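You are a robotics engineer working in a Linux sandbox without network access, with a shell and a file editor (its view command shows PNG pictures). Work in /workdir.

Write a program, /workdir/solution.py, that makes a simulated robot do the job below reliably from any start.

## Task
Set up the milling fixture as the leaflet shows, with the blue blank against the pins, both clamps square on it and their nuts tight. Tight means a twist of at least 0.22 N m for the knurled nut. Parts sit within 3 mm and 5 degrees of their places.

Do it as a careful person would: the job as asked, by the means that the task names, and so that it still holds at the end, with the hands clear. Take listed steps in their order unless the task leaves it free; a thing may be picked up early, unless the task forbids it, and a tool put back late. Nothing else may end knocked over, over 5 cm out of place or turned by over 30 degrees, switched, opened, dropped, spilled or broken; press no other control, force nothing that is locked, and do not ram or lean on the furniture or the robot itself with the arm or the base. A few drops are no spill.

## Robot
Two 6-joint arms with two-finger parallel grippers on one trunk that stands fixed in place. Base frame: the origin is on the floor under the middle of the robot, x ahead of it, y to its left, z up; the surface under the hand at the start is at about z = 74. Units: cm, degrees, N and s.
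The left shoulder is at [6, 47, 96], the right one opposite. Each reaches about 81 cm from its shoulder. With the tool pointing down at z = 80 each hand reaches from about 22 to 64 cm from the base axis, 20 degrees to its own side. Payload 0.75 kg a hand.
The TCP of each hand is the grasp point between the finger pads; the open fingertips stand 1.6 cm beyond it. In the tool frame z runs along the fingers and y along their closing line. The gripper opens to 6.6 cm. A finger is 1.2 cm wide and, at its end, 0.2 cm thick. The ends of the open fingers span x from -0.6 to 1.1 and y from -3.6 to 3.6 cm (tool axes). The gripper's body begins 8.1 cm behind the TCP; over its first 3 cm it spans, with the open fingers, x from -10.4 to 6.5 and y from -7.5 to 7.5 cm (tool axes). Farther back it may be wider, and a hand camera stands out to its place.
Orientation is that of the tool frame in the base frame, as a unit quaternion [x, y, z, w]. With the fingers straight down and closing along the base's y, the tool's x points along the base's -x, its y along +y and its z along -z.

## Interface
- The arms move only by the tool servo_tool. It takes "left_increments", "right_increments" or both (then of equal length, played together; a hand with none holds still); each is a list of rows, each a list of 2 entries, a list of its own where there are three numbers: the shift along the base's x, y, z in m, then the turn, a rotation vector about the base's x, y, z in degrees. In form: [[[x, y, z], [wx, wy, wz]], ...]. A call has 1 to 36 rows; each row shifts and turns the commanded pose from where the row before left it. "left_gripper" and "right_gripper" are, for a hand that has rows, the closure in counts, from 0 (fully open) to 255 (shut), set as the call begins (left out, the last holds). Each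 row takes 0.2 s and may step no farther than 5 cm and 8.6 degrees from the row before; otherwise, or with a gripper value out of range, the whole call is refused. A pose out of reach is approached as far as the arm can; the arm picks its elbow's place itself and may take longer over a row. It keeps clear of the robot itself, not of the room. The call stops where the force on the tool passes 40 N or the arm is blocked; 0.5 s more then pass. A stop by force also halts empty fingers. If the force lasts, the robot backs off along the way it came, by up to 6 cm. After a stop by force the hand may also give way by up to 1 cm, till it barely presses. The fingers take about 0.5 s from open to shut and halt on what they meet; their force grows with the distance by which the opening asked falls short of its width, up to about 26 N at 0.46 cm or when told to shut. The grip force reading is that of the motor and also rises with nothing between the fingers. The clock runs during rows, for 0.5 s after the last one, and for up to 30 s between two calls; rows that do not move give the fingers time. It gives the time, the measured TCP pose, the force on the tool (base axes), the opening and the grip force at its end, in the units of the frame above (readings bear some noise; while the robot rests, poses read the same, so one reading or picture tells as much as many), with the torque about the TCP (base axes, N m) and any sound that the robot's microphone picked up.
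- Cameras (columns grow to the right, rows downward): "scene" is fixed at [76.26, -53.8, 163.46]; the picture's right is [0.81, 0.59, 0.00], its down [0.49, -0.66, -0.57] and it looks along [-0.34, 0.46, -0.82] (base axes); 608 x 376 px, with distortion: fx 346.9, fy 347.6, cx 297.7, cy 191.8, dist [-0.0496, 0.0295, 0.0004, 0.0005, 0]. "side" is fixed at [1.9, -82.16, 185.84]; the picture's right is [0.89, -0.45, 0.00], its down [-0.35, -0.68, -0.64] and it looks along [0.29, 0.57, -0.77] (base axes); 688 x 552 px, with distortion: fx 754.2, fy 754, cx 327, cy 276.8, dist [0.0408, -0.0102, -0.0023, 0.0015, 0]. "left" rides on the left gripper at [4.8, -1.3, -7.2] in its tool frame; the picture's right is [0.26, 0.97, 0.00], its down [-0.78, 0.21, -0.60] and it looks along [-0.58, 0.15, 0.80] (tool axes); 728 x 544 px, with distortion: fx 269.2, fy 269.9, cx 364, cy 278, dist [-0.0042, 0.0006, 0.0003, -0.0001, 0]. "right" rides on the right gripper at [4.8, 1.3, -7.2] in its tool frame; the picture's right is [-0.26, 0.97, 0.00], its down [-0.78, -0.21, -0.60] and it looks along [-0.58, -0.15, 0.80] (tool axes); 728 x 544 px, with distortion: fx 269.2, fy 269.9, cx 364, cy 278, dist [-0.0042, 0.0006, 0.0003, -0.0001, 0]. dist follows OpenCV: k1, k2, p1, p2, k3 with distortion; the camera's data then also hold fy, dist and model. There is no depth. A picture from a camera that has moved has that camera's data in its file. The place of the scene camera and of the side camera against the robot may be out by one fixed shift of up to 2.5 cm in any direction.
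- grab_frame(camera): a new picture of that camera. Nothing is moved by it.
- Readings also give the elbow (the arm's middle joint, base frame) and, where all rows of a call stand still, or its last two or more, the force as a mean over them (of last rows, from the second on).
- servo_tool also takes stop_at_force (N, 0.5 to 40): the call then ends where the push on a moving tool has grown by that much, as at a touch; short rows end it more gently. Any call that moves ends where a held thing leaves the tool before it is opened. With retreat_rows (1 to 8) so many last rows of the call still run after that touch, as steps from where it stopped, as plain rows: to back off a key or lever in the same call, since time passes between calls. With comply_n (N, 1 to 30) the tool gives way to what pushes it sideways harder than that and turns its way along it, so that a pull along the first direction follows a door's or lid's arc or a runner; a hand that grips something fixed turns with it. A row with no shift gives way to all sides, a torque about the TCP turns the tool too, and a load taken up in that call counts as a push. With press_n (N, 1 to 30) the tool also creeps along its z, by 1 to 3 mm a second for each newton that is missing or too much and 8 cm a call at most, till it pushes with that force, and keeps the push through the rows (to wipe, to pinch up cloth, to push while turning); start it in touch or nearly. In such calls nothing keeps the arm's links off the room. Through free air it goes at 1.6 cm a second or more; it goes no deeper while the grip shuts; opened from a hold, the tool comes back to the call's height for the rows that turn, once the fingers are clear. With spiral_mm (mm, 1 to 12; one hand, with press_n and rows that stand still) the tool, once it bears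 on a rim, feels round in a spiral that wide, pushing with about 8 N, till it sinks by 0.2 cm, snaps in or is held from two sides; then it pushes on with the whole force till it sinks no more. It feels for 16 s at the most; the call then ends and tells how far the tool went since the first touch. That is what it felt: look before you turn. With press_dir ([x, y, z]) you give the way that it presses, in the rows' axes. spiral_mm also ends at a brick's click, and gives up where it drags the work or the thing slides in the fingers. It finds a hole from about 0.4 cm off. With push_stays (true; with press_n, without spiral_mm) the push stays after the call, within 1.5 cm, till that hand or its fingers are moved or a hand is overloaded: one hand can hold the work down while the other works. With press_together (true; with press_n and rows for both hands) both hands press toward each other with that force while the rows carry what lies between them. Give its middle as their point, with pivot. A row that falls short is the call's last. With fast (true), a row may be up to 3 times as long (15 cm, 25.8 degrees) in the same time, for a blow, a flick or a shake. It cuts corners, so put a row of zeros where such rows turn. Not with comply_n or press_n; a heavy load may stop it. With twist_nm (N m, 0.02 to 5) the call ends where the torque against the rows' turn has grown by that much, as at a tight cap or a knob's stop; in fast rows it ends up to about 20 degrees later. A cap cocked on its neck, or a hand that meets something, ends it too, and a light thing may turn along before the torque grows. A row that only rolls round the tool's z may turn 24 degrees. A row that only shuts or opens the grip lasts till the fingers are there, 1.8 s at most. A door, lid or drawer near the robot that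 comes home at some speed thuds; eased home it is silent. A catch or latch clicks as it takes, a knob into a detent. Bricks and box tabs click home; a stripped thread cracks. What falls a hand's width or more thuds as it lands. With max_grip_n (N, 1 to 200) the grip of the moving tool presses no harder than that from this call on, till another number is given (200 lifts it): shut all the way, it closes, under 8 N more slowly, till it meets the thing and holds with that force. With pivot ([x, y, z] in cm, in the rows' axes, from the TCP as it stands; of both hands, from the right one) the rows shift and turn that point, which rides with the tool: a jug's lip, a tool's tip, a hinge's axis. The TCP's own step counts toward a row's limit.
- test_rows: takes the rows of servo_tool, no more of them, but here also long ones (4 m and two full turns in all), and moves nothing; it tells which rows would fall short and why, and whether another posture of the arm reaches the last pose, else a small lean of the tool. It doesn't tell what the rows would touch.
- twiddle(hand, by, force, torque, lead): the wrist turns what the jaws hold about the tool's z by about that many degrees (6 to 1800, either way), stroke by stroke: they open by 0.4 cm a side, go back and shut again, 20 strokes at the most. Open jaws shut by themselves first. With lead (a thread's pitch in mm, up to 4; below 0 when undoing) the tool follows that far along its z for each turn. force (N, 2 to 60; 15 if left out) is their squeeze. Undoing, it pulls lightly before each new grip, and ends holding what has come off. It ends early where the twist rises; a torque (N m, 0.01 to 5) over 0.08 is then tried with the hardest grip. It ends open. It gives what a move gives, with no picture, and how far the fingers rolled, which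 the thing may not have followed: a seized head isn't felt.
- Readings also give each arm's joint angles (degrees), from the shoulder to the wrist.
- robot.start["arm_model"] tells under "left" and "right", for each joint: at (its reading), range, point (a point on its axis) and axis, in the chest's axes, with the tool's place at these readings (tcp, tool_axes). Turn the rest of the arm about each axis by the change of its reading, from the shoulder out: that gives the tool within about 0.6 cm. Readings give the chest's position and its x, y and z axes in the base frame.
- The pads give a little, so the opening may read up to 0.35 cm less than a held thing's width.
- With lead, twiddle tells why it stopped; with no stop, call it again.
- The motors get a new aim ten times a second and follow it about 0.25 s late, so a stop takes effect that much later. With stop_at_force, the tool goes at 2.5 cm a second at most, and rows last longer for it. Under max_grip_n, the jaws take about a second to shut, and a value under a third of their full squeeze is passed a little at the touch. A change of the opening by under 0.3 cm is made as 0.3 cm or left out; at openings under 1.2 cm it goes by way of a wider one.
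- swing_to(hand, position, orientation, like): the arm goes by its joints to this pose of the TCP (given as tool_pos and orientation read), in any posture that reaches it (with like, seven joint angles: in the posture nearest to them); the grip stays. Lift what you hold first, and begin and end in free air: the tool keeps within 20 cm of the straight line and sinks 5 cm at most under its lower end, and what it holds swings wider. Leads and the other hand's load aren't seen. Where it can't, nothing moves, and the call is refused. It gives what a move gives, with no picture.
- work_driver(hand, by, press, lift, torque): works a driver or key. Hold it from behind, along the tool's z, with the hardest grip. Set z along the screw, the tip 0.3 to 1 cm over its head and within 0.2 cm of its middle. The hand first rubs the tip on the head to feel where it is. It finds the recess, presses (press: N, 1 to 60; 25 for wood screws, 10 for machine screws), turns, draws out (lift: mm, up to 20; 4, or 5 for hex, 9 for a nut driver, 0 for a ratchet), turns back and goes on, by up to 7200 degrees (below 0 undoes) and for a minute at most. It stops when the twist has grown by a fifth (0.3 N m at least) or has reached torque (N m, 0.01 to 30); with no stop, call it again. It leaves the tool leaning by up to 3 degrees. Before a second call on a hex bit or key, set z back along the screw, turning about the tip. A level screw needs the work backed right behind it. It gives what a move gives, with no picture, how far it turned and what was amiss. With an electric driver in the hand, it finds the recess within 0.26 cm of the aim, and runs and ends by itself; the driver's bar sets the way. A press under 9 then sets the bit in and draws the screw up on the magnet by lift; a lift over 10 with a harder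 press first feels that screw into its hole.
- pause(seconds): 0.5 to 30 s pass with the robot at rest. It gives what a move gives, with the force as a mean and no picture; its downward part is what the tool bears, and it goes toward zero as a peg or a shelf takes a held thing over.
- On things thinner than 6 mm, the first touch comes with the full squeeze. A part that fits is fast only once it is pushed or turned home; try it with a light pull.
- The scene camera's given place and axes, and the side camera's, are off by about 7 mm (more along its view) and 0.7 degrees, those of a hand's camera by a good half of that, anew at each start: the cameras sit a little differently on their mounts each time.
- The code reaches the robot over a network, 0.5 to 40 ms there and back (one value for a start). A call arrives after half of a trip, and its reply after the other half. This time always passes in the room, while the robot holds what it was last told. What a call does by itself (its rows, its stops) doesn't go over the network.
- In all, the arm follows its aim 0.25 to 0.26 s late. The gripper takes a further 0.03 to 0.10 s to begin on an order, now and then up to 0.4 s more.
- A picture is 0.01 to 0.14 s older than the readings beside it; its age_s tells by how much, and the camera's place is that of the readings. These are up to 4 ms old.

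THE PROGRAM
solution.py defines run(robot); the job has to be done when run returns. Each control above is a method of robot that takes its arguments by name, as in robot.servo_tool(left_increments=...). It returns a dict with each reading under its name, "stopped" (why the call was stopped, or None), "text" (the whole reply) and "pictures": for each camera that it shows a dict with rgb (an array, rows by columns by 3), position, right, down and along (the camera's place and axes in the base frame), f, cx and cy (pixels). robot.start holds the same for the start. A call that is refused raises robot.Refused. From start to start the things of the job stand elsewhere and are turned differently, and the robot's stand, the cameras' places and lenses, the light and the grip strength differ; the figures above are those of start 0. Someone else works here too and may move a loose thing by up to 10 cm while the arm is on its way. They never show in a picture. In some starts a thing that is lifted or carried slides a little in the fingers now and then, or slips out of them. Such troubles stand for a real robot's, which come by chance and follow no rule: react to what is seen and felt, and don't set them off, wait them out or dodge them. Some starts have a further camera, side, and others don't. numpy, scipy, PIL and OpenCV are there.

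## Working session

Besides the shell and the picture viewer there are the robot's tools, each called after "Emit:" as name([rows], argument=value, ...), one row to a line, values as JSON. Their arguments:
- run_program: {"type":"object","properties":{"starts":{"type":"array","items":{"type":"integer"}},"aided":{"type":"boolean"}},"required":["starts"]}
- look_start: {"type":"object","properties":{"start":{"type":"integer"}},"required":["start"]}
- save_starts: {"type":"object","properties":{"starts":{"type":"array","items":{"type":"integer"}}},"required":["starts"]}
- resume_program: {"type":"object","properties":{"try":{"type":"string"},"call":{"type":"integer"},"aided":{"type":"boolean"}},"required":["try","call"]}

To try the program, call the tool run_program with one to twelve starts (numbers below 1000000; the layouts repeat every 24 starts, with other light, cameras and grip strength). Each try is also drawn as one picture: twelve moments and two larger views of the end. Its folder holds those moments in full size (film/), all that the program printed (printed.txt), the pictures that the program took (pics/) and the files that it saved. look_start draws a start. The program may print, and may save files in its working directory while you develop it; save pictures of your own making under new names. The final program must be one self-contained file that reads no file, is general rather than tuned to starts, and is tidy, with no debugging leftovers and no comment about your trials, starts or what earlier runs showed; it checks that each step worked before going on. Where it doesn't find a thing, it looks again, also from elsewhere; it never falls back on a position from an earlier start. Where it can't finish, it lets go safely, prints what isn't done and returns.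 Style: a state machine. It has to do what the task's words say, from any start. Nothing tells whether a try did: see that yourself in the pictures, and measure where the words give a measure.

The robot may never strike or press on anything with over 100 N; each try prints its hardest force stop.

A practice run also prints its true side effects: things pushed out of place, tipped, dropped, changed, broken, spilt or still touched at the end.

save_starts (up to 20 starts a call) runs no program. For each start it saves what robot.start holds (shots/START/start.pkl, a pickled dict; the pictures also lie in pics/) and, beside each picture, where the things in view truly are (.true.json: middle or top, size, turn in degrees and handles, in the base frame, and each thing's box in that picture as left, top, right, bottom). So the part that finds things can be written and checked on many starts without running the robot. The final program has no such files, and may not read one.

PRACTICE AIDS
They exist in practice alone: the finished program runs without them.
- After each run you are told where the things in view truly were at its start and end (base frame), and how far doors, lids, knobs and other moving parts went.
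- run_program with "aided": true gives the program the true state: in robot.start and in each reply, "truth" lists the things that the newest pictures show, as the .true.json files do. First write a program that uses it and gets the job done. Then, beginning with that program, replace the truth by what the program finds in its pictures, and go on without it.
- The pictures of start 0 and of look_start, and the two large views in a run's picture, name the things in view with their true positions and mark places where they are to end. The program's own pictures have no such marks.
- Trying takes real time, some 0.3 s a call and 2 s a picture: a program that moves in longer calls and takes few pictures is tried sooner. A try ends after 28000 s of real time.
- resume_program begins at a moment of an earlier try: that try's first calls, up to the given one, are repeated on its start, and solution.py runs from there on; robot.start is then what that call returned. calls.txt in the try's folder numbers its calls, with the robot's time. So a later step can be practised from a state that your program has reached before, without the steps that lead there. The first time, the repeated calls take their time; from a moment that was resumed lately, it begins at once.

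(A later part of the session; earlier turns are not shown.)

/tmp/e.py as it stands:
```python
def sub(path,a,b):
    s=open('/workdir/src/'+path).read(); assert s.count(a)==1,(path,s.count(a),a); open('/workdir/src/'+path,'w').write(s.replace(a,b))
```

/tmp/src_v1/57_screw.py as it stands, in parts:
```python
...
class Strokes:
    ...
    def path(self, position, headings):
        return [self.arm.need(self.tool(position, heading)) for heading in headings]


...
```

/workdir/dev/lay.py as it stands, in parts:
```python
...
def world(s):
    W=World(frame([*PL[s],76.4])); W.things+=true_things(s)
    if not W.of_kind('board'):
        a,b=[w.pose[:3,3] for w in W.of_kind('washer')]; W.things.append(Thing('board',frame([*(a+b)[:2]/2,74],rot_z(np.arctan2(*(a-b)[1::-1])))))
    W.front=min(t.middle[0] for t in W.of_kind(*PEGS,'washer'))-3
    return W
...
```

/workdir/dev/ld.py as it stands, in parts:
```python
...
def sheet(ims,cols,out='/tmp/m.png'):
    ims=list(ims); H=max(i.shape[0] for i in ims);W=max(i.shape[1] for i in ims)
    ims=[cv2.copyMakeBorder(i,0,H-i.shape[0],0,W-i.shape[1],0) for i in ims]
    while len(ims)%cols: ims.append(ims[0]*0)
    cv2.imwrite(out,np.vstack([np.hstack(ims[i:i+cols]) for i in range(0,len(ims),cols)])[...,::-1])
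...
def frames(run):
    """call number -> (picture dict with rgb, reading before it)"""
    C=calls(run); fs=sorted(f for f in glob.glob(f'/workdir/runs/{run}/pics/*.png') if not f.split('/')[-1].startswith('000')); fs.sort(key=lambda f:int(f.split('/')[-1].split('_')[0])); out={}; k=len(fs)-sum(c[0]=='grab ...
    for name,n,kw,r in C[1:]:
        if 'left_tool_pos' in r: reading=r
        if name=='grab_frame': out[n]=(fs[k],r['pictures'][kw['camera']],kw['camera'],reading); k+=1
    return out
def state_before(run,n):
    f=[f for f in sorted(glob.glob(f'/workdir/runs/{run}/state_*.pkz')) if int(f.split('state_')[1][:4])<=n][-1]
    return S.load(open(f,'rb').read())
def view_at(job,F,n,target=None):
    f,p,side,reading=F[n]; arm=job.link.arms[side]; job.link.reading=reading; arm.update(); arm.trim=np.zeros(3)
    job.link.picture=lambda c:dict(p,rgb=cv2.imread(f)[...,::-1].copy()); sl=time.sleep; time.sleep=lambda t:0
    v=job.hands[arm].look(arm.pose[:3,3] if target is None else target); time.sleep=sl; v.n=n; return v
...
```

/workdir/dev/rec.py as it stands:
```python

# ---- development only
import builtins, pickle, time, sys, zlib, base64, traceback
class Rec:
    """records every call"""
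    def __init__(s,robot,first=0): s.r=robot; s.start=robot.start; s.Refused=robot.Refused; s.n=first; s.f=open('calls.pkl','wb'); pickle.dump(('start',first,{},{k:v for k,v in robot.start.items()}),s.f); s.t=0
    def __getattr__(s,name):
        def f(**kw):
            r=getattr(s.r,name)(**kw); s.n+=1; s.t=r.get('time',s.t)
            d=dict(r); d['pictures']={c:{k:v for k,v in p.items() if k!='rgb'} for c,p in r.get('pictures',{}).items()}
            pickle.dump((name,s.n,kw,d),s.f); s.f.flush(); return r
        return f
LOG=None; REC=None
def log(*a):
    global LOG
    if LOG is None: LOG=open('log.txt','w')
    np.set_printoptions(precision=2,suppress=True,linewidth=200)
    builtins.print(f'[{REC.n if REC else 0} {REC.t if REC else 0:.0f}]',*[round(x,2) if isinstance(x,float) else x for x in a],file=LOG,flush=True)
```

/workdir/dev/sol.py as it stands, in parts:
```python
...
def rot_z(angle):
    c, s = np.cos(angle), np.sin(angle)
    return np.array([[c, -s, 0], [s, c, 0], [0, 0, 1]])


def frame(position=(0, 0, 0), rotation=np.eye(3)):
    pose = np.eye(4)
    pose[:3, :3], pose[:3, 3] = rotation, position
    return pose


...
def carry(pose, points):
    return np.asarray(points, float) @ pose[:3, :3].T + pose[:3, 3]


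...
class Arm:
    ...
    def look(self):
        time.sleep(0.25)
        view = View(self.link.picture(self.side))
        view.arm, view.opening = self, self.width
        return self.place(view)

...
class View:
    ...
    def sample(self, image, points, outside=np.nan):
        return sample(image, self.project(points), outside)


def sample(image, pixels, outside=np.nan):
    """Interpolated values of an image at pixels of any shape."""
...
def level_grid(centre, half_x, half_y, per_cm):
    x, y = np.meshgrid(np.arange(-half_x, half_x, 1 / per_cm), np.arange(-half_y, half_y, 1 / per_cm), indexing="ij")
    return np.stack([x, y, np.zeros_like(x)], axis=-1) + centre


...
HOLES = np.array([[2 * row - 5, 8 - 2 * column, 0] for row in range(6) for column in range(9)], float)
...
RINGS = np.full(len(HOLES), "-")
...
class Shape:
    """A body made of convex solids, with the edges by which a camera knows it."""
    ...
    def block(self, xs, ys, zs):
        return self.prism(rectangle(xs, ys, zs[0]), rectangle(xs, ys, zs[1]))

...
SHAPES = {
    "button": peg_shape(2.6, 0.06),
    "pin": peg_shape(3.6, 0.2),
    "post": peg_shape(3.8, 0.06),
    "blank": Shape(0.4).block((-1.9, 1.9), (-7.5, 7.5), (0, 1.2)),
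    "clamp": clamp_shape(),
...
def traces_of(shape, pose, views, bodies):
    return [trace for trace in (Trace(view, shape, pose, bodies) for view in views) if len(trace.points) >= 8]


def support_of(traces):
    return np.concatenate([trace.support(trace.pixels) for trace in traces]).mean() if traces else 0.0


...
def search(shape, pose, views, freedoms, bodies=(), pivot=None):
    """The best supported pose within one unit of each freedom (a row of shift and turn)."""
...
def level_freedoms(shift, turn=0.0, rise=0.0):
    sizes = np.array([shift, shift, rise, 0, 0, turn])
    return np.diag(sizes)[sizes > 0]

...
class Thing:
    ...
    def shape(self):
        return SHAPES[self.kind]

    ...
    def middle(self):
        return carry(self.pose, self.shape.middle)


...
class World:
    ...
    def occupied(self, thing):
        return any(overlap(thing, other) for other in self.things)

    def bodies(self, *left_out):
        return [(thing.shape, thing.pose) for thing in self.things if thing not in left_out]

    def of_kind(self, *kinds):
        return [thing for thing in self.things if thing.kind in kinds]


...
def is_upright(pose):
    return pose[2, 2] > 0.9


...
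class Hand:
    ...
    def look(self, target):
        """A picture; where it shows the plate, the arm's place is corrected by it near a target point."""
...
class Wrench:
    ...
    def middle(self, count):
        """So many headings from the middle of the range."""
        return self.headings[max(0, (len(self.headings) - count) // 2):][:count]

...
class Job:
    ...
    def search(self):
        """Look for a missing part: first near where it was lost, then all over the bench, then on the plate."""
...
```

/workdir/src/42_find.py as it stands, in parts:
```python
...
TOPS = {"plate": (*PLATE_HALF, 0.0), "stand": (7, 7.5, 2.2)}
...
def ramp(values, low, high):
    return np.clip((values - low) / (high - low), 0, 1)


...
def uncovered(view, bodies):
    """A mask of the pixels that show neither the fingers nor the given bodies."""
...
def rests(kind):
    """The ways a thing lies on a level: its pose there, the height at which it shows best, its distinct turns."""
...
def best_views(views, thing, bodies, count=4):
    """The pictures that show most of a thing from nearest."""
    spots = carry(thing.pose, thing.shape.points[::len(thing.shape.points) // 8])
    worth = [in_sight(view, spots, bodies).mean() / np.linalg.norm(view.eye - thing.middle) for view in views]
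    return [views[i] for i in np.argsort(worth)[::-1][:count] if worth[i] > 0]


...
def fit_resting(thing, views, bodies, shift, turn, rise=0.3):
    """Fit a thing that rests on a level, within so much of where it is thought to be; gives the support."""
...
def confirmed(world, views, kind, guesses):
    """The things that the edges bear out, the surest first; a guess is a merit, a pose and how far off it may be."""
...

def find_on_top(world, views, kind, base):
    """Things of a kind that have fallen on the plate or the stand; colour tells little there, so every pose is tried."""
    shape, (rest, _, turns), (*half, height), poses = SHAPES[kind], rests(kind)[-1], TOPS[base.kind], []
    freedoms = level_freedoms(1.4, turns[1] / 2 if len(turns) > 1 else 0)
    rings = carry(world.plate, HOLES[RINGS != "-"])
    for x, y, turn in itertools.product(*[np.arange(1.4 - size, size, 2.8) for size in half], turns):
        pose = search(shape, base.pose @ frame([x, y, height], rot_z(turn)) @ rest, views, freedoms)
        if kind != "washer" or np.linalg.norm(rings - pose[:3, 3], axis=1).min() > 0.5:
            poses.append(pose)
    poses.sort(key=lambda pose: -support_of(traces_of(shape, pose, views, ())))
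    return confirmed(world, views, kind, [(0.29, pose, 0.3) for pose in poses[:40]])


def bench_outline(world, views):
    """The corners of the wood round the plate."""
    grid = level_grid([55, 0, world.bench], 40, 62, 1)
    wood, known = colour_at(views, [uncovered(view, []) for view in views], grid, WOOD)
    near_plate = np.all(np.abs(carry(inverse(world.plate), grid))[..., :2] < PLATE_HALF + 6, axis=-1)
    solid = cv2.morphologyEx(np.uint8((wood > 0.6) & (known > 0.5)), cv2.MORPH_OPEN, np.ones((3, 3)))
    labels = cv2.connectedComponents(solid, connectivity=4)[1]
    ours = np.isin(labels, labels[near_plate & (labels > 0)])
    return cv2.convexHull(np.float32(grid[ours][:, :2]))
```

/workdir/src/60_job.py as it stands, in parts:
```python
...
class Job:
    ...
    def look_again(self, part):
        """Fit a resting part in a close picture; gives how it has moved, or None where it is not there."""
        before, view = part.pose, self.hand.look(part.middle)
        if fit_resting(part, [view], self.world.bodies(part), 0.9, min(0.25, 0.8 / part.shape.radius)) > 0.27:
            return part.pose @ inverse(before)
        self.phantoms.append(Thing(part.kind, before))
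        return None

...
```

View /tmp/m.png

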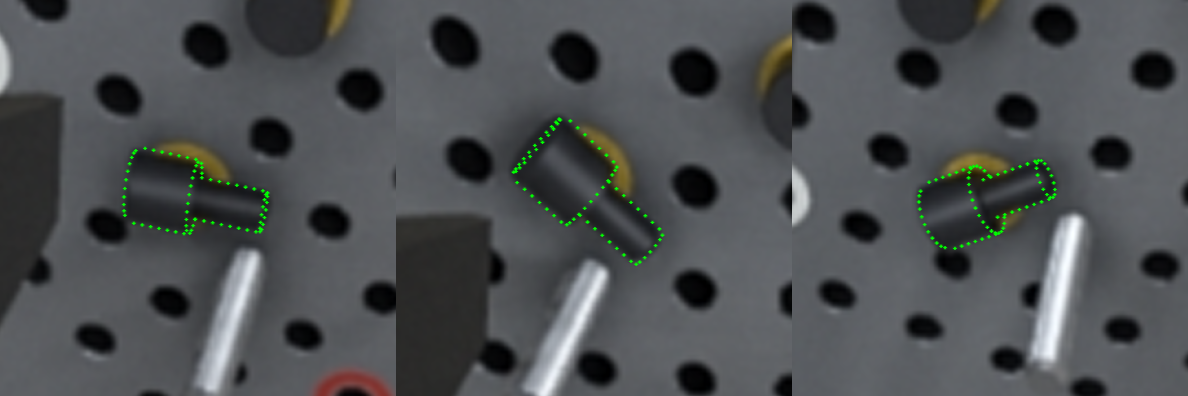

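```bash
cd /workdir; python3 - <<'E'
exec(open('/tmp/e.py').read())
s=open('/workdir/src/42_find.py').read()
a=s.index('def find_on_top'); b=s.index('def bench_outline')
new='''def unlike_ground(view, ground):
    """Per pixel, how clearly its colour differs from the usual one at some points."""
    tone = np.log(view.rgb.astype(np.float32) + 8)
    return ramp(np.abs(tone - np.nanmedian(view.sample(tone, ground), axis=0)).max(axis=2), 0.15, 0.35).astype(np.float32)


def find_on_top(world, views, kind, base):
    """Things of a kind that have fallen on the plate or the stand; their colour tells little, so every pose is tried."""
    shape, (rest, _, turns), (*half, height), guesses = SHAPES[kind], rests(kind)[-1], TOPS[base.kind], []
    ground = carry(base.pose, level_grid([0, 0, height], *half, 1.3).reshape(-1, 3))
    odd = [unlike_ground(view, ground) * (uncovered(view, world.bodies(base)) > 0) for view in views]
    core = shape.middle + 0.8 * (shape.skin - shape.middle)
    freedoms = level_freedoms(1.4, turns[1] / 2 if len(turns) > 1 else 0)
    rings = carry(world.plate, HOLES[RINGS != "-"])
    for x, y, turn in itertools.product(*[np.arange(1.4 - size, size, 2.8) for size in half], turns):
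        pose = search(shape, base.pose @ frame([x, y, height], rot_z(turn)) @ rest, views, freedoms)
        if kind != "washer" or np.linalg.norm(rings - pose[:3, 3], axis=1).min() > 0.5:
            share = np.mean([view.sample(image, carry(pose, core), 0) for view, image in zip(views, odd)])
            guesses.append((0.14 + 0.4 * share, pose, 0.3))
    guesses.sort(key=lambda guess: -guess[0] - support_of(traces_of(shape, guess[1], views, ())))
    return confirmed(world, views, kind, guesses[:30])


'''
open('/workdir/src/42_find.py','w').write(s[:a]+new+s[b:])
E
bash dev/build.sh dev/rec.py dev/t.py
cat > dev/t47.py <<'E'
import sys; sys.path.insert(0,'/workdir/dev')
from ld import *
oc=S.confirmed
def conf(world,views,kind,guesses):
    out=[]
    for m,p,sh in guesses:
        t=Thing(kind,p)
        if not world.occupied(t):
            s=fit_resting(t,best_views(views,t,world.bodies()),world.bodies(),sh,min(.2,.8/t.shape.radius)); out.append((round(s+m,2),round(s,2),round(m,2),*t.middle.round(1)[:2]))
    print('   ',kind,[tuple(map(float,o)) for o in sorted(out)[::-1][:6]],flush=True); return []
S.confirmed=conf
for run,st,ns,true in [('030_start51',150,(183,185,187),(44.2,6.3)),('027_start37',153,(188,190,192),None)][int(sys.argv[1])::2]:
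    job=state_before(run,st); F=frames(run); W=job.world
    views=[view_at(job,F,n,W.plate[:3,3]) for n in ns]
    W.things=[t for t in W.things if t.kind!='button' or t in job.seated or np.linalg.norm(t.middle-W.plate[:3,3])>12]
    print(run)
    for kind in ('button','pin','washer','nut'): find_on_top(W,views,kind,W.things[0])
    if true:
        views=[view_at(job,F,n) for n in (189,191,193)]
        for kind in ('button','washer'): find_on_top(W,views,kind,W.of_kind('stand')[0])
E
(python3 dev/t47.py 0 > /tmp/a.txt 2>&1 &  python3 dev/t47.py 1 > /tmp/b.txt 2>&1; wait); cat /tmp/a.txt /tmp/b.txt
```

```text
030_start51
    button [(0.78, 0.27, 0.5099999904632568, 44.3, 6.2), (0.78, 0.26, 0.5199999809265137, 44.3, 6.2), (0.78, 0.26, 0.5199999809265137, 44.3, 6.2), (0.78, 0.26, 0.5099999904632568, 44.3, 6.2), (0.72, 0.22, 0.5, 44.2, 6.2), (0.71, 0.22, 0.49000000953674316, 44.2, 6.2)]
    pin [(0.72, 0.23, 0.5, 44.0, 5.8), (0.7, 0.23, 0.4699999988079071, 44.0, 5.8), (0.69, 0.22, 0.4699999988079071, 53.5, 2.1), (0.68, 0.22, 0.46000000834465027, 44.6, 6.4), (0.68, 0.2, 0.4699999988079071, 53.6, 2.3), (0.67, 0.21, 0.46000000834465027, 53.6, 2.2)]
    washer [(0.61, 0.15, 0.46000000834465027, 54.1, 9.4), (0.61, 0.13, 0.47999998927116394, 46.9, 22.8), (0.59, 0.14, 0.46000000834465027, 54.0, 2.7), (0.54, 0.13, 0.4099999964237213, 49.5, 22.8), (0.54, 0.13, 0.4099999964237213, 41.3, 22.8), (0.54, 0.13, 0.4000000059604645, 54.1, 16.3)]
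    nut [(0.57, 0.07, 0.5099999904632568, 54.1, 1.6), (0.57, 0.06, 0.5099999904632568, 54.2, 13.7), (0.55, 0.12, 0.4300000071525574, 44.2, 6.0), (0.55, 0.06, 0.49000000953674316, 54.2, 4.8), (0.54, 0.05, 0.49000000953674316, 54.2, 7.2), (0.52, 0.05, 0.4699999988079071, 53.9, 10.4)]
    button [(0.69, 0.18, 0.5199999809265137, 47.9, 43.9), (0.69, 0.17, 0.5199999809265137, 45.3, 44.6), (0.69, 0.17, 0.5099999904632568, 47.7, 44.0), (0.68, 0.16, 0.5099999904632568, 44.9, 44.8), (0.66, 0.14, 0.5199999809265137, 42.3, 45.5), (0.66, 0.12, 0.5400000214576721, 50.7, 41.5)]
    washer [(0.52, 0.31, 0.2199999988079071, 37.0, 45.4), (0.46, 0.32, 0.15000000596046448, 46.3, 30.5), (0.39, 0.25, 0.14000000059604645, 35.6, 40.0), (0.36, 0.22, 0.14000000059604645, 49.3, 41.9), (0.35, 0.21, 0.14000000059604645, 42.7, 43.7), (0.34, 0.2, 0.15000000596046448, 43.6, 43.5)]
027_start37
    button [(1.02, 0.49, 0.5299999713897705, 47.4, 17.5), (1.02, 0.49, 0.5299999713897705, 47.4, 17.5), (1.02, 0.49, 0.5299999713897705, 47.4, 17.5), (1.02, 0.49, 0.5299999713897705, 47.4, 17.5), (1.02, 0.49, 0.5199999809265137, 47.4, 17.5), (1.01, 0.49, 0.5299999713897705, 47.4, 17.5)]
    pin [(0.9, 0.39, 0.5, 47.9, 17.7), (0.89, 0.39, 0.5, 47.9, 17.7), (0.89, 0.39, 0.5, 47.9, 17.7), (0.88, 0.39, 0.49000000953674316, 47.9, 17.7), (0.72, 0.23, 0.49000000953674316, 47.9, 17.7), (0.69, 0.23, 0.46000000834465027, 48.1, 17.8)]
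    washer [(0.58, 0.15, 0.4300000071525574, 46.0, 22.8), (0.54, 0.14, 0.4000000059604645, 50.9, 22.8), (0.53, 0.13, 0.4000000059604645, 53.7, 10.1), (0.52, 0.15, 0.3700000047683716, 46.6, 17.9), (0.49, 0.1, 0.38999998569488525, 44.0, 22.8), (0.48, 0.09, 0.38999998569488525, 40.6, 22.7)]
    nut [(0.55, 0.05, 0.5, 53.5, 20.0), (0.52, 0.07, 0.4399999976158142, 46.4, 22.9), (0.5, 0.04, 0.46000000834465027, 53.8, 10.4), (0.48, 0.05, 0.4300000071525574, 53.9, 8.1), (0.47, 0.04, 0.4300000071525574, 53.7, 4.8), (0.46, 0.07, 0.38999998569488525, 41.7, 22.9)]
```

```bash
cd /workdir; python3 - <<'E'
exec(open('/tmp/e.py').read())
sub('42_find.py','''def unlike_ground(view, ground):
    """Per pixel, how clearly its colour differs from the usual one at some points."""
    tone = np.log(view.rgb.astype(np.float32) + 8)
    return ramp(np.abs(tone - np.nanmedian(view.sample(tone, ground), axis=0)).max(axis=2), 0.15, 0.35).astype(np.float32)
''','''def blemishes(view, base, others):
    """Per pixel that should show the top of a thing, how clearly it differs from that top's usual colour."""
    *half, height = TOPS[base.kind]
    top = Shape().block(*[(0.3 - size, size - 0.3) for size in half], (height - 0.1, height))
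    bare = (uncovered(view, others) > 0) & (uncovered(view, [(top, base.pose)]) == 0)
    tone = np.log(view.rgb.astype(np.float32) + 8)
    usual = np.median(tone[bare], axis=0) if bare.any() else 0
    return np.float32(bare * ramp(np.abs(tone - usual).max(axis=2), 0.15, 0.35))
''')
sub('42_find.py','''    ground = carry(base.pose, level_grid([0, 0, height], *half, 1.3).reshape(-1, 3))
    odd = [unlike_ground(view, ground) * (uncovered(view, world.bodies(base)) > 0) for view in views]
''','''    odd = [blemishes(view, base, world.bodies(base)) for view in views]
''')
E
bash dev/build.sh dev/rec.py dev/t.py
sed -i 's/round(m,2),/round(float(m),2),/' dev/t47.py
cat > /tmp/v.py <<'E'
import sys; sys.path.insert(0,'/workdir/dev')
from ld import *
run='030_start51'; job=state_before(run,150); F=frames(run); W=job.world; ims=[]
for ns,base in (((183,185,187),W.things[0]),((189,191,193),W.of_kind('stand')[0])):
    for n in ns:
        v=view_at(job,F,n,base.middle); o=blemishes(v,base,W.bodies(base)); im=v.rgb.copy(); im[...,0]=np.maximum(im[...,0],o*255); ims.append(im[:400,130:600])
    print(base.middle)
sheet(ims,3)
E
python3 /tmp/v.py
(python3 dev/t47.py 0 > /tmp/a.txt 2>&1 &  python3 dev/t47.py 1 > /tmp/b.txt 2>&1; wait); cat /tmp/a.txt /tmp/b.txt
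```

```text
[45.18  9.85 75.53]
[41.82 37.88 74.91]
030_start51
    button [(0.79, 0.27, 0.53, 44.3, 6.2), (0.79, 0.26, 0.53, 44.3, 6.2), (0.79, 0.26, 0.53, 44.3, 6.2), (0.79, 0.26, 0.52, 44.3, 6.2), (0.73, 0.22, 0.51, 44.2, 6.2), (0.72, 0.22, 0.5, 44.2, 6.2)]
    pin [(0.74, 0.23, 0.51, 44.0, 5.8), (0.72, 0.23, 0.49, 44.0, 5.8), (0.71, 0.22, 0.49, 44.6, 6.4), (0.69, 0.22, 0.47, 44.6, 6.4), (0.69, 0.21, 0.48, 44.4, 6.7), (0.65, 0.17, 0.48, 43.9, 6.5)]
    washer [(0.46, 0.26, 0.2, 38.2, 8.0), (0.46, 0.23, 0.23, 38.3, 14.5), (0.44, 0.09, 0.34, 43.5, 7.4), (0.41, 0.2, 0.21, 38.3, 11.2), (0.41, 0.16, 0.25, 45.6, 12.3), (0.39, 0.1, 0.29, 45.4, 4.5)]
    nut [(0.58, 0.12, 0.46, 44.2, 6.0), (0.42, 0.14, 0.28, 45.3, 5.0), (0.42, 0.11, 0.3, 49.1, 6.2), (0.4, 0.14, 0.26, 45.3, 5.0), (0.4, 0.11, 0.29, 49.6, 6.9), (0.39, 0.08, 0.31, 41.2, 17.9)]
    button [(0.47, 0.27, 0.2, 35.6, 39.5), (0.47, 0.27, 0.19, 35.6, 39.5), (0.47, 0.27, 0.19, 35.6, 39.5), (0.44, 0.23, 0.21, 37.3, 45.6), (0.42, 0.24, 0.18, 37.2, 45.1), (0.4, 0.18, 0.22, 48.6, 41.4)]
    washer [(0.5, 0.31, 0.2, 37.0, 45.4), (0.47, 0.32, 0.15, 46.3, 30.5), (0.39, 0.25, 0.14, 35.6, 40.0), (0.36, 0.22, 0.14, 49.3, 41.9), (0.35, 0.21, 0.14, 42.7, 43.7), (0.34, 0.2, 0.15, 43.6, 43.5)]
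027_start37
    button [(1.03, 0.49, 0.54, 47.4, 17.5), (1.03, 0.49, 0.54, 47.4, 17.5), (1.03, 0.49, 0.54, 47.4, 17.5), (1.02, 0.49, 0.53, 47.4, 17.5), (1.02, 0.49, 0.53, 47.4, 17.5), (1.02, 0.49, 0.53, 47.4, 17.5)]
    pin [(0.9, 0.39, 0.51, 47.9, 17.7), (0.9, 0.39, 0.51, 47.9, 17.7), (0.9, 0.39, 0.51, 47.9, 17.7), (0.89, 0.39, 0.49, 47.9, 17.7), (0.73, 0.23, 0.5, 47.9, 17.7), (0.69, 0.23, 0.47, 48.1, 17.8)]
    washer [(0.52, 0.15, 0.37, 46.6, 17.9), (0.47, 0.24, 0.23, 37.9, 14.4), (0.43, 0.22, 0.21, 37.9, 7.9), (0.38, 0.16, 0.22, 37.8, 11.1), (0.36, 0.15, 0.21, 42.4, 7.3), (0.36, 0.12, 0.24, 45.2, 12.4)]
    nut [(0.44, 0.11, 0.34, 46.9, 18.2), (0.41, 0.12, 0.28, 43.3, 6.9), (0.39, 0.19, 0.2, 50.7, 0.6), (0.38, 0.17, 0.21, 38.3, 0.8), (0.37, 0.17, 0.2, 50.7, 0.7), (0.36, 0.15, 0.21, 50.3, 0.7)]
```

View /tmp/m.png

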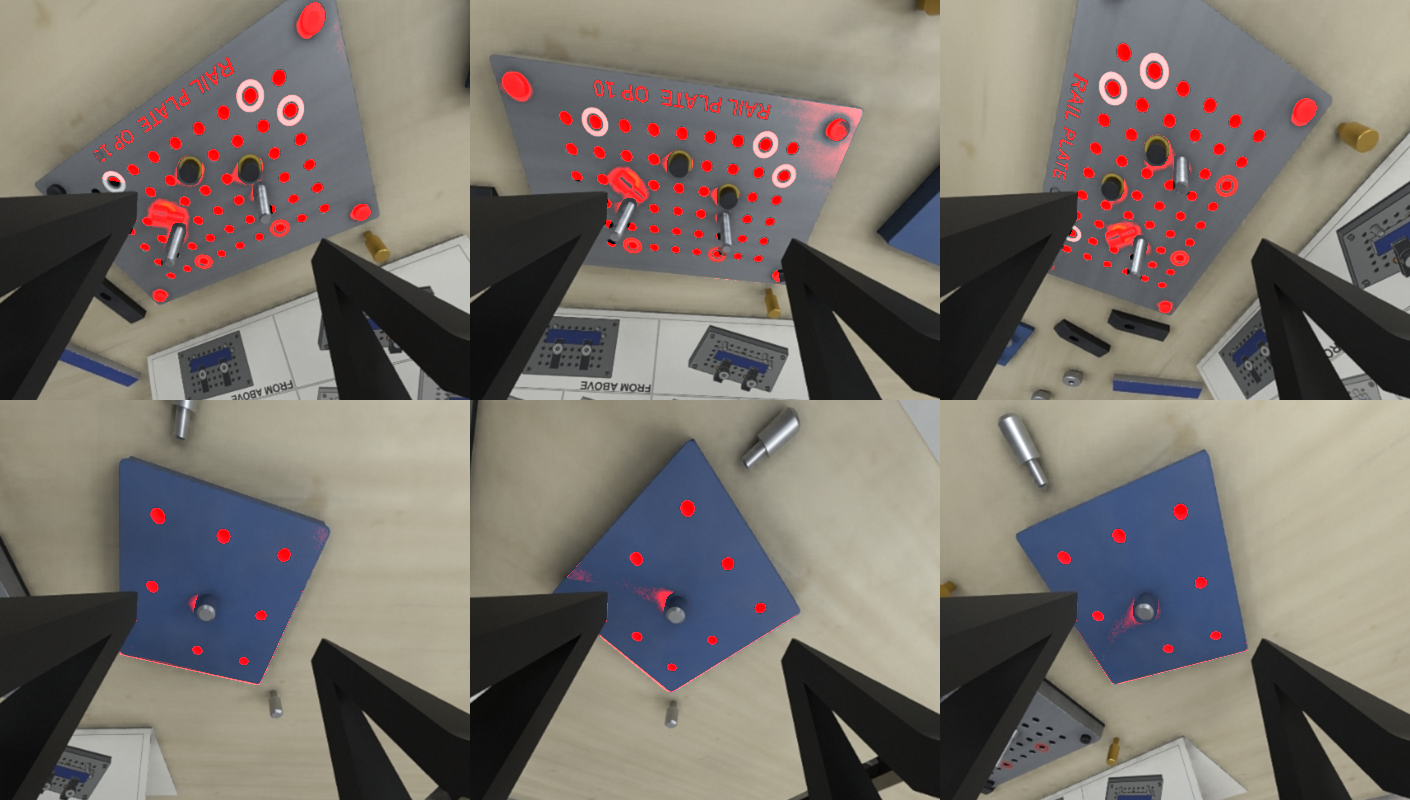

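```bash
cd /workdir; python3 - <<'E'
exec(open('/tmp/e.py').read())
sub('60_job.py','''        before, view = part.pose, self.hand.look(part.middle)
        if fit_resting(part, [view], self.world.bodies(part), 0.9, min(0.25, 0.8 / part.shape.radius)) > 0.27:
''','''        before, view = part.pose, self.hand.look(part.middle)
        faint = not is_upright(before) and before[2, 3] > self.world.bench + 2
        support = fit_resting(part, [view], self.world.bodies(part), 0.9, min(0.25, 0.8 / part.shape.radius))
        if support > (0.17 if faint else 0.27):
''')
E
bash dev/build.sh dev/rec.py dev/t.py dev/hook.py
```

```text
(no output)
```

Emit:
run_program(starts=[52,53,54,55,56,57,58,59])

```text
start 52: the program ran to its end; ended at 1060 s after 461 calls; force stops 0; side effects: none; picture: runs/031_start52/film.png
truly, at the start (base frame, cm): rest button middle [42.7, 40.0, 75.3], turned -101.0 degrees; rest button middle [64.8, 27.5, 75.3], turned 104.0 degrees; rest button middle [38.6, 36.8, 75.3], turned 110.0 degrees; locating pin middle [38.7, 28.8, 74.7], turned 84.0 degrees; locating pin middle [41.9, 16.0, 75.8], turned 126.0 degrees; locating pin middle [57.2, 17.2, 75.8], turned -119.0 degrees; heel post middle [33.9, 29.8, 75.9], turned -85.0 degrees; heel post middle [38.5, -0.6, 75.9], turned 49.0 degrees; blued blank middle [64.0, -19.1, 74.6], turned 74.0 degrees; strap clamp middle [44.7, -16.9, 74.6], turned 72.0 degrees; thick washer middle [38.5, -26.5, 75.9], turned -120.0 degrees; strap clamp middle [54.3, -25.9, 74.6], turned -179.0 degrees; thick washer middle [35.6, -31.8, 75.9], turned -120.0 degrees; knurled nut middle [45.9, -35.9, 74.8], turned -150.0 degrees; knurled nut middle [56.4, -37.3, 74.8], turned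 -152.0 degrees; pin stand middle [49.0, 27.0, 75.1], turned -90.0 degrees
truly, at the end (base frame, cm): rest button middle [42.7, 40.0, 75.3], turned -101.0 degrees; rest button middle [49.0, 4.0, 76.3], turned 122.0 degrees; rest button middle [38.6, 36.8, 75.3], turned 110.0 degrees; locating pin middle [38.7, 28.8, 74.7], turned 84.0 degrees; locating pin middle [41.9, 16.0, 75.8], turned 126.0 degrees; locating pin middle [57.2, 17.2, 75.8], turned -119.0 degrees; heel post middle [33.9, 29.8, 75.9], turned -85.0 degrees; heel post middle [38.5, -0.6, 75.9], turned 49.0 degrees; blued blank middle [64.0, -19.1, 74.6], turned 74.0 degrees; strap clamp middle [44.7, -16.9, 74.6], turned 72.0 degrees; thick washer middle [38.5, -26.5, 75.9], turned -120.0 degrees; strap clamp middle [54.3, -25.9, 74.6], turned -179.0 degrees; thick washer middle [35.6, -31.8, 75.9], turned -120.0 degrees; knurled nut middle [45.9, -35.9, 74.8], turned -150.0 degrees; knurled nut middle [56.4, -37.3, 74.8], turned -152.0 degrees; washer board middle [37.0, -29.1, 75.0], turned -120.0 degrees
solution.py:1097: RuntimeWarning: invalid value encountered in divide
  return np.float32(inside / inside.sum()), np.float32(band / band.sum())
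not done: a button is not in its place

start 53: the program ran to its end; ended at 1733 s after 760 calls; force stops 0; side effects: none; picture: runs/031_start53/film.png
truly, at the start (base frame, cm): rest button middle [63.6, 18.3, 75.3], turned -66.0 degrees; rest button middle [59.9, 18.8, 75.3], turned 62.0 degrees; rest button middle [55.3, 33.1, 75.3], turned -153.0 degrees; locating pin middle [56.0, 29.3, 75.8], turned -157.0 degrees; locating pin middle [44.0, 37.0, 76.6], turned -90.0 degrees; locating pin middle [30.1, 23.0, 75.8], turned -179.0 degrees; heel post middle [54.2, 23.1, 75.9], turned 124.0 degrees; heel post middle [32.6, 36.5, 75.9], turned -76.0 degrees; blued blank middle [61.1, -14.7, 74.6], turned 119.0 degrees; strap clamp middle [44.7, -7.5, 74.6], turned 79.0 degrees; thick washer middle [34.7, -15.6, 75.9], turned -104.0 degrees; strap clamp middle [44.1, -16.9, 74.6], turned -109.0 degrees; thick washer middle [33.2, -21.4, 75.9], turned -104.0 degrees; knurled nut middle [47.7, -31.8, 74.8], turned -80.0 degrees; knurled nut middle [45.5, -23.2, 74.8], turned -119.0 degrees; washer board middle [33.9, -18.5, 75.0], turned -104.0 degrees
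truly, at the end (base frame, cm): rest button middle [63.6, 18.3, 75.3], turned -66.0 degrees; rest button middle [59.9, 18.8, 75.3], turned 62.0 degrees; rest button middle [55.3, 33.1, 75.3], turned -153.0 degrees; locating pin middle [56.0, 29.3, 75.8], turned -157.0 degrees; locating pin middle [44.0, 37.0, 76.6], turned -90.0 degrees; locating pin middle [30.1, 23.0, 75.8], turned -179.0 degrees; heel post middle [54.2, 23.1, 75.9], turned 124.0 degrees; heel post middle [32.6, 36.5, 75.9], turned -76.0 degrees; blued blank middle [61.1, -14.7, 74.6], turned 119.0 degrees; strap clamp middle [44.7, -7.5, 74.6], turned 79.0 degrees; thick washer middle [34.7, -15.6, 75.9], turned -104.0 degrees; strap clamp middle [44.1, -16.9, 74.6], turned -109.0 degrees; thick washer middle [33.2, -21.4, 75.9], turned -104.0 degrees; knurled nut middle [47.7, -31.8, 74.8], turned -80.0 degrees; knurled nut middle [45.5, -23.2, 74.8], turned -119.0 degrees; pin stand middle [44.0, 37.0, 75.1], turned -90.0 degrees
solution.py:1097: RuntimeWarning: invalid value encountered in divide
  return np.float32(inside / inside.sum()), np.float32(band / band.sum())
not done: a button is not in its place

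start 54: the program ran to its end; ended at 837 s after 417 calls; force stops 0; side effects: none; picture: runs/031_start54/film.png
truly, at the start (base frame, cm): rest button middle [42.0, -2.0, 76.3], turned -127.0 degrees; rest button middle [33.4, 16.3, 75.3], turned 149.0 degrees; rest button middle [56.6, -16.9, 74.7], turned -101.0 degrees; locating pin middle [45.0, 29.2, 75.8], turned -171.0 degrees; locating pin middle [29.5, 16.7, 75.8], turned -23.0 degrees; locating pin middle [39.3, 7.0, 75.8], turned 169.0 degrees; heel post middle [58.2, -3.2, 75.9], turned -11.0 degrees; heel post middle [53.2, 6.9, 75.9], turned -71.0 degrees; blued blank middle [68.0, -28.0, 74.6], turned -7.0 degrees; strap clamp middle [49.0, -28.7, 74.6], turned 153.0 degrees; thick washer middle [38.3, -35.2, 75.9], turned -103.0 degrees; strap clamp middle [47.3, -41.0, 74.6], turned 45.0 degrees; thick washer middle [37.0, -41.1, 75.9], turned -103.0 degrees; knurled nut middle [36.8, -50.4, 74.8], turned -121.0 degrees; knurled nut middle [63.3, -48.9, 74.8], turned 72.0 degrees; pin stand middle [44.0, 17.0, 75.1], turned -90.0 degrees
truly, at the end (base frame, cm): rest button middle [44.0, -6.0, 76.3], turned -140.0 degrees; rest button middle [33.4, 16.3, 75.3], turned 149.0 degrees; rest button middle [42.0, -10.0, 76.3], turned -135.0 degrees; locating pin middle [45.0, 29.2, 75.8], turned -171.0 degrees; locating pin middle [29.5, 16.7, 75.8], turned -23.0 degrees; locating pin middle [39.3, 7.0, 75.8], turned 169.0 degrees; heel post middle [58.2, -3.2, 75.9], turned -11.0 degrees; heel post middle [53.2, 6.9, 75.9], turned -71.0 degrees; blued blank middle [68.0, -28.0, 74.6], turned -7.0 degrees; strap clamp middle [49.0, -28.7, 74.6], turned 153.0 degrees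; thick washer middle [38.3, -35.2, 75.9], turned -103.0 degrees; strap clamp middle [47.3, -41.0, 74.6], turned 45.0 degrees; thick washer middle [37.0, -41.1, 75.9], turned -103.0 degrees; knurled nut middle [36.8, -50.4, 74.8], turned -121.0 degrees; knurled nut middle [63.3, -48.9, 74.8], turned 72.0 degrees; washer board middle [37.6, -38.1, 75.0], turned -103.0 degrees
solution.py:1097: RuntimeWarning: invalid value encountered in divide
  return np.float32(inside / inside.sum()), np.float32(band / band.sum())
not done: a button is not in its place

start 55: the program ran to its end; ended at 1073 s after 472 calls; force stops 0; side effects: none; picture: runs/031_start55/film.png
truly, at the start (base frame, cm): rest button middle [34.2, 1.2, 75.3], turned 64.0 degrees; rest button middle [37.6, 38.0, 75.3], turned -153.0 degrees; rest button middle [35.1, 25.9, 75.3], turned 141.0 degrees; locating pin middle [37.5, 29.8, 75.8], turned -72.0 degrees; locating pin middle [33.7, 18.9, 75.8], turned 48.0 degrees; locating pin middle [33.2, 7.3, 75.8], turned 144.0 degrees; heel post middle [35.4, 33.3, 75.9], turned 55.0 degrees; heel post middle [64.7, 14.9, 75.9], turned 84.0 degrees; blued blank middle [70.4, -31.4, 74.6], turned -20.0 degrees; strap clamp middle [57.2, -17.9, 74.6], turned 31.0 degrees; thick washer middle [39.8, -23.1, 75.9], turned -98.0 degrees; strap clamp middle [39.1, -13.6, 74.6], turned -122.0 degrees; thick washer middle [39.0, -29.0, 75.9], turned -98.0 degrees; knurled nut middle [49.9, -42.1, 74.8], turned 52.0 degrees; knurled nut middle [57.3, -26.8, 74.8], turned -63.0 degrees; washer board middle [39.4, -26.1, 75.0], turned -98.0 degrees
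truly, at the end (base frame, cm): rest button middle [49.0, 4.0, 76.3], turned 119.0 degrees; rest button middle [37.6, 38.0, 75.3], turned -153.0 degrees; rest button middle [35.1, 25.9, 75.3], turned 141.0 degrees; locating pin middle [37.5, 29.8, 75.8], turned -72.0 degrees; locating pin middle [33.7, 18.9, 75.8], turned 48.0 degrees; locating pin middle [33.2, 7.3, 75.8], turned 144.0 degrees; heel post middle [35.4, 33.3, 75.9], turned 55.0 degrees; heel post middle [64.7, 14.9, 75.9], turned 84.0 degrees; blued blank middle [70.4, -31.4, 74.6], turned -20.0 degrees; strap clamp middle [57.2, -17.9, 74.6], turned 31.0 degrees; thick washer middle [39.8, -23.1, 75.9], turned -98.0 degrees; strap clamp middle [39.1, -13.6, 74.6], turned -122.0 degrees; thick washer middle [39.0, -29.0, 75.9], turned -98.0 degrees; knurled nut middle [49.9, -42.1, 74.8], turned 52.0 degrees; knurled nut middle [57.3, -26.8, 74.8], turned -63.0 degrees; washer board middle [39.4, -26.1, 75.0], turned -98.0 degrees
solution.py:1097: RuntimeWarning: invalid value encountered in divide
  return np.float32(inside / inside.sum()), np.float32(band / band.sum())
not done: a button is not in its place

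start 56: the program ran to its end; ended at 2396 s after 1057 calls; force stops 0; side effects: none; picture: runs/031_start56/film.png
truly, at the start (base frame, cm): rest button middle [35.8, 12.6, 75.3], turned 128.0 degrees; rest button middle [27.2, 15.2, 75.3], turned 39.0 degrees; rest button middle [32.5, 44.7, 75.3], turned 87.0 degrees; locating pin middle [31.2, 34.9, 75.8], turned -108.0 degrees; locating pin middle [30.1, 28.5, 75.8], turned 177.0 degrees; locating pin middle [45.4, 26.0, 75.8], turned 144.0 degrees; heel post middle [32.8, 22.7, 75.9], turned -132.0 degrees; heel post middle [27.9, 47.2, 75.9], turned -113.0 degrees; blued blank middle [65.2, -10.9, 74.6], turned 99.0 degrees; strap clamp middle [42.1, -7.2, 74.6], turned -97.0 degrees; thick washer middle [38.1, -16.0, 75.9], turned -98.0 degrees; strap clamp middle [47.8, -17.9, 74.6], turned 25.0 degrees; thick washer middle [37.3, -21.9, 75.9], turned -98.0 degrees; knurled nut middle [31.0, -20.2, 74.8], turned -84.0 degrees; knurled nut middle [47.3, -27.5, 74.8], turned -17.0 degrees; washer board middle [37.7, -19.0, 75.0], turned -98.0 degrees
truly, at the end (base frame, cm): rest button middle [35.8, 12.6, 75.3], turned 128.0 degrees; rest button middle [44.0, 14.0, 76.3], turned -75.0 degrees; rest button middle [32.5, 44.7, 75.3], turned 87.0 degrees; locating pin middle [31.2, 34.9, 75.8], turned -108.0 degrees; locating pin middle [30.1, 28.5, 75.8], turned 177.0 degrees; locating pin middle [45.4, 26.0, 75.8], turned 144.0 degrees; heel post middle [32.8, 22.7, 75.9], turned -132.0 degrees; heel post middle [27.9, 47.2, 75.9], turned -113.0 degrees; blued blank middle [65.2, -10.9, 74.6], turned 99.0 degrees; strap clamp middle [42.1, -7.2, 74.6], turned -97.0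 degrees; thick washer middle [38.1, -16.0, 75.9], turned -98.0 degrees; strap clamp middle [47.8, -17.9, 74.6], turned 25.0 degrees; thick washer middle [37.3, -21.9, 75.9], turned -98.0 degrees; knurled nut middle [31.0, -20.2, 74.8], turned -84.0 degrees; knurled nut middle [47.3, -27.5, 74.8], turned -17.0 degrees; pin stand middle [44.0, 37.0, 75.1], turned -90.0 degrees
solution.py:1097: RuntimeWarning: invalid value encountered in divide
  return np.float32(inside / inside.sum()), np.float32(band / band.sum())
not done: a button is not in its place

start 57: the program ran to its end; ended at 1238 s after 533 calls; force stops 0; side effects: none; picture: runs/031_start57/film.png
truly, at the start (base frame, cm): rest button middle [33.8, 22.8, 75.3], turned -6.0 degrees; rest button middle [32.2, 7.3, 75.3], turned 178.0 degrees; rest button middle [57.9, 6.8, 75.3], turned 44.0 degrees; locating pin middle [59.5, 13.5, 75.8], turned 144.0 degrees; locating pin middle [45.4, 17.8, 76.6], turned -98.0 degrees; locating pin middle [33.7, -0.8, 75.8], turned -104.0 degrees; heel post middle [29.0, 9.4, 75.9], turned -75.0 degrees; heel post middle [30.1, -2.1, 75.9], turned -107.0 degrees; blued blank middle [55.0, -39.5, 74.6], turned 65.0 degrees; strap clamp middle [44.0, -28.2, 74.6], turned 102.0 degrees; thick washer middle [30.1, -35.0, 75.9], turned -68.0 degrees; strap clamp middle [41.2, -36.5, 74.6], turned 165.0 degrees; thick washer middle [32.4, -40.5, 75.9], turned -68.0 degrees; knurled nut middle [35.5, -52.7, 74.8], turned -107.0 degrees; knurled nut middle [41.1, -48.6, 74.8], turned 176.0 degrees; pin stand middle [45.4, 17.8, 75.1], turned -98.0 degrees
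truly, at the end (base frame, cm): rest button middle [33.8, 22.8, 75.3], turned -6.0 degrees; rest button middle [32.2, 7.3, 75.3], turned 178.0 degrees; rest button middle [57.9, 6.8, 75.3], turned 44.0 degrees; locating pin middle [59.5, 13.5, 75.8], turned 144.0 degrees; locating pin middle [45.4, 17.8, 76.6], turned -98.0 degrees; locating pin middle [33.7, -0.8, 75.8], turned -104.0 degrees; heel post middle [29.0, 9.4, 75.9], turned -75.0 degrees; heel post middle [30.1, -2.1, 75.9], turned -107.0 degrees; blued blank middle [55.0, -39.5, 74.6], turned 65.0 degrees; strap clamp middle [44.0, -28.2, 74.6], turned 102.0 degrees; thick washer middle [30.1, -35.0, 75.9], turned -68.0 degrees; strap clamp middle [41.2, -36.5, 74.6], turned 165.0 degrees; thick washer middle [32.4, -40.5, 75.9], turned -68.0 degrees; knurled nut middle [35.5, -52.7, 74.8], turned -107.0 degrees; knurled nut middle [41.1, -48.6, 74.8], turned 176.0 degrees; washer board middle [31.2, -37.8, 75.0], turned -68.0 degrees
solution.py:1097: RuntimeWarning: invalid value encountered in divide
  return np.float32(inside / inside.sum()), np.float32(band / band.sum())
not done: a button is not in its place

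start 58: the program ran to its end; ended at 590 s after 255 calls; force stops 0; side effects: none; picture: runs/031_start58/film.png
truly, at the start (base frame, cm): rest button middle [67.0, 18.6, 75.3], turned 68.0 degrees; rest button middle [38.1, 24.2, 75.3], turned 52.0 degrees; rest button middle [44.1, 17.2, 75.3], turned 38.0 degrees; locating pin middle [39.3, 30.5, 75.8], turned -154.0 degrees; locating pin middle [59.4, 27.8, 76.6], turned -90.0 degrees; locating pin middle [37.8, 16.8, 75.8], turned 21.0 degrees; heel post middle [61.7, 43.4, 75.9], turned 21.0 degrees; heel post middle [68.2, 10.0, 75.9], turned -45.0 degrees; blued blank middle [66.0, -22.2, 74.6], turned 81.0 degrees; strap clamp middle [51.3, -14.9, 74.6], turned -93.0 degrees; thick washer middle [41.3, -16.1, 75.9], turned -108.0 degrees; strap clamp middle [55.1, -29.7, 74.6], turned -91.0 degrees; thick washer middle [39.5, -21.9, 75.9], turned -108.0 degrees; knurled nut middle [53.0, -38.3, 74.8], turned -34.0 degrees; knurled nut middle [70.3, -36.9, 74.8], turned 109.0 degrees; pin stand middle [59.4, 27.8, 75.1], turned -90.0 degrees
truly, at the end (base frame, cm): rest button middle [67.0, 18.6, 75.3], turned 68.0 degrees; rest button middle [38.1, 24.2, 75.3], turned 52.0 degrees; rest button middle [44.1, 17.2, 75.3], turned 38.0 degrees; locating pin middle [39.3, 30.5, 75.8], turned -154.0 degrees; locating pin middle [59.4, 27.8, 76.6], turned -90.0 degrees; locating pin middle [37.8, 16.8, 75.8], turned 21.0 degrees; heel post middle [61.7, 43.4, 75.9], turned 21.0 degrees; heel post middle [68.2, 10.0, 75.9], turned -45.0 degrees; blued blank middle [66.0, -22.2, 74.6], turned 81.0 degrees; strap clamp middle [51.3, -14.9, 74.6], turned -93.0 degrees; thick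 washer middle [41.3, -16.1, 75.9], turned -108.0 degrees; strap clamp middle [55.1, -29.7, 74.6], turned -91.0 degrees; thick washer middle [39.5, -21.9, 75.9], turned -108.0 degrees; knurled nut middle [53.0, -38.3, 74.8], turned -34.0 degrees; knurled nut middle [70.3, -36.9, 74.8], turned 109.0 degrees; washer board middle [40.4, -19.0, 75.0], turned -108.0 degrees
solution.py:1097: RuntimeWarning: invalid value encountered in divide
  return np.float32(inside / inside.sum()), np.float32(band / band.sum())
not done: a button is not in its place

start 59: the program ran to its end; ended at 604 s after 263 calls; force stops 0; side effects: none; picture: runs/031_start59/film.png
truly, at the start (base frame, cm): rest button middle [37.1, 43.4, 75.3], turned 27.0 degrees; rest button middle [37.4, 8.9, 75.3], turned 103.0 degrees; rest button middle [32.6, 34.1, 75.3], turned 72.0 degrees; locating pin middle [75.0, 32.2, 75.8], turned -127.0 degrees; locating pin middle [63.2, 16.4, 75.8], turned -59.0 degrees; locating pin middle [42.0, 16.3, 75.8], turned 37.0 degrees; heel post middle [62.7, 29.5, 75.9], turned -170.0 degrees; heel post middle [37.6, 22.8, 75.9], turned -57.0 degrees; blued blank middle [66.1, -29.3, 74.6], turned -128.0 degrees; strap clamp middle [48.8, -18.4, 74.6], turned -93.0 degrees; thick washer middle [37.8, -17.2, 75.9], turned -100.0 degrees; strap clamp middle [59.6, -16.4, 74.6], turned -93.0 degrees; thick washer middle [36.7, -23.1, 75.9], turned -100.0 degrees; knurled nut middle [38.0, -30.8, 74.8], turned 110.0 degrees; knurled nut middle [48.4, -35.1, 74.8], turned 117.0 degrees; washer board middle [37.3, -20.2, 75.0], turned -100.0 degrees
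truly, at the end (base frame, cm): rest button middle [37.1, 43.4, 75.3], turned 27.0 degrees; rest button middle [37.4, 8.9, 75.3], turned 103.0 degrees; rest button middle [32.6, 34.1, 75.3], turned 72.0 degrees; locating pin middle [75.0, 32.2, 75.8], turned -127.0 degrees; locating pin middle [63.2, 16.4, 75.8], turned -59.0 degrees; locating pin middle [42.0, 16.3, 75.8], turned 37.0 degrees; heel post middle [62.7, 29.5, 75.9], turned -170.0 degrees; heel post middle [37.6, 22.8, 75.9], turned -57.0 degrees; blued blank middle [66.1, -29.3, 74.6], turned -128.0 degrees; strap clamp middle [48.8, -18.4, 74.6], turned -93.0 degrees; thick washer middle [37.8, -17.2, 75.9], turned -100.0 degrees; strap clamp middle [59.6, -16.4, 74.6], turned -93.0 degrees; thick washer middle [36.7, -23.1, 75.9], turned -100.0 degrees; knurled nut middle [38.0, -30.8, 74.8], turned 110.0 degrees; knurled nut middle [48.4, -35.1, 74.8], turned 117.0 degrees; washer board middle [37.3, -20.2, 75.0], turned -100.0 degrees
solution.py:1097: RuntimeWarning: invalid value encountered in divide
  return np.float32(inside / inside.sum()), np.float32(band / band.sum())
not done: a button is not in its place
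```

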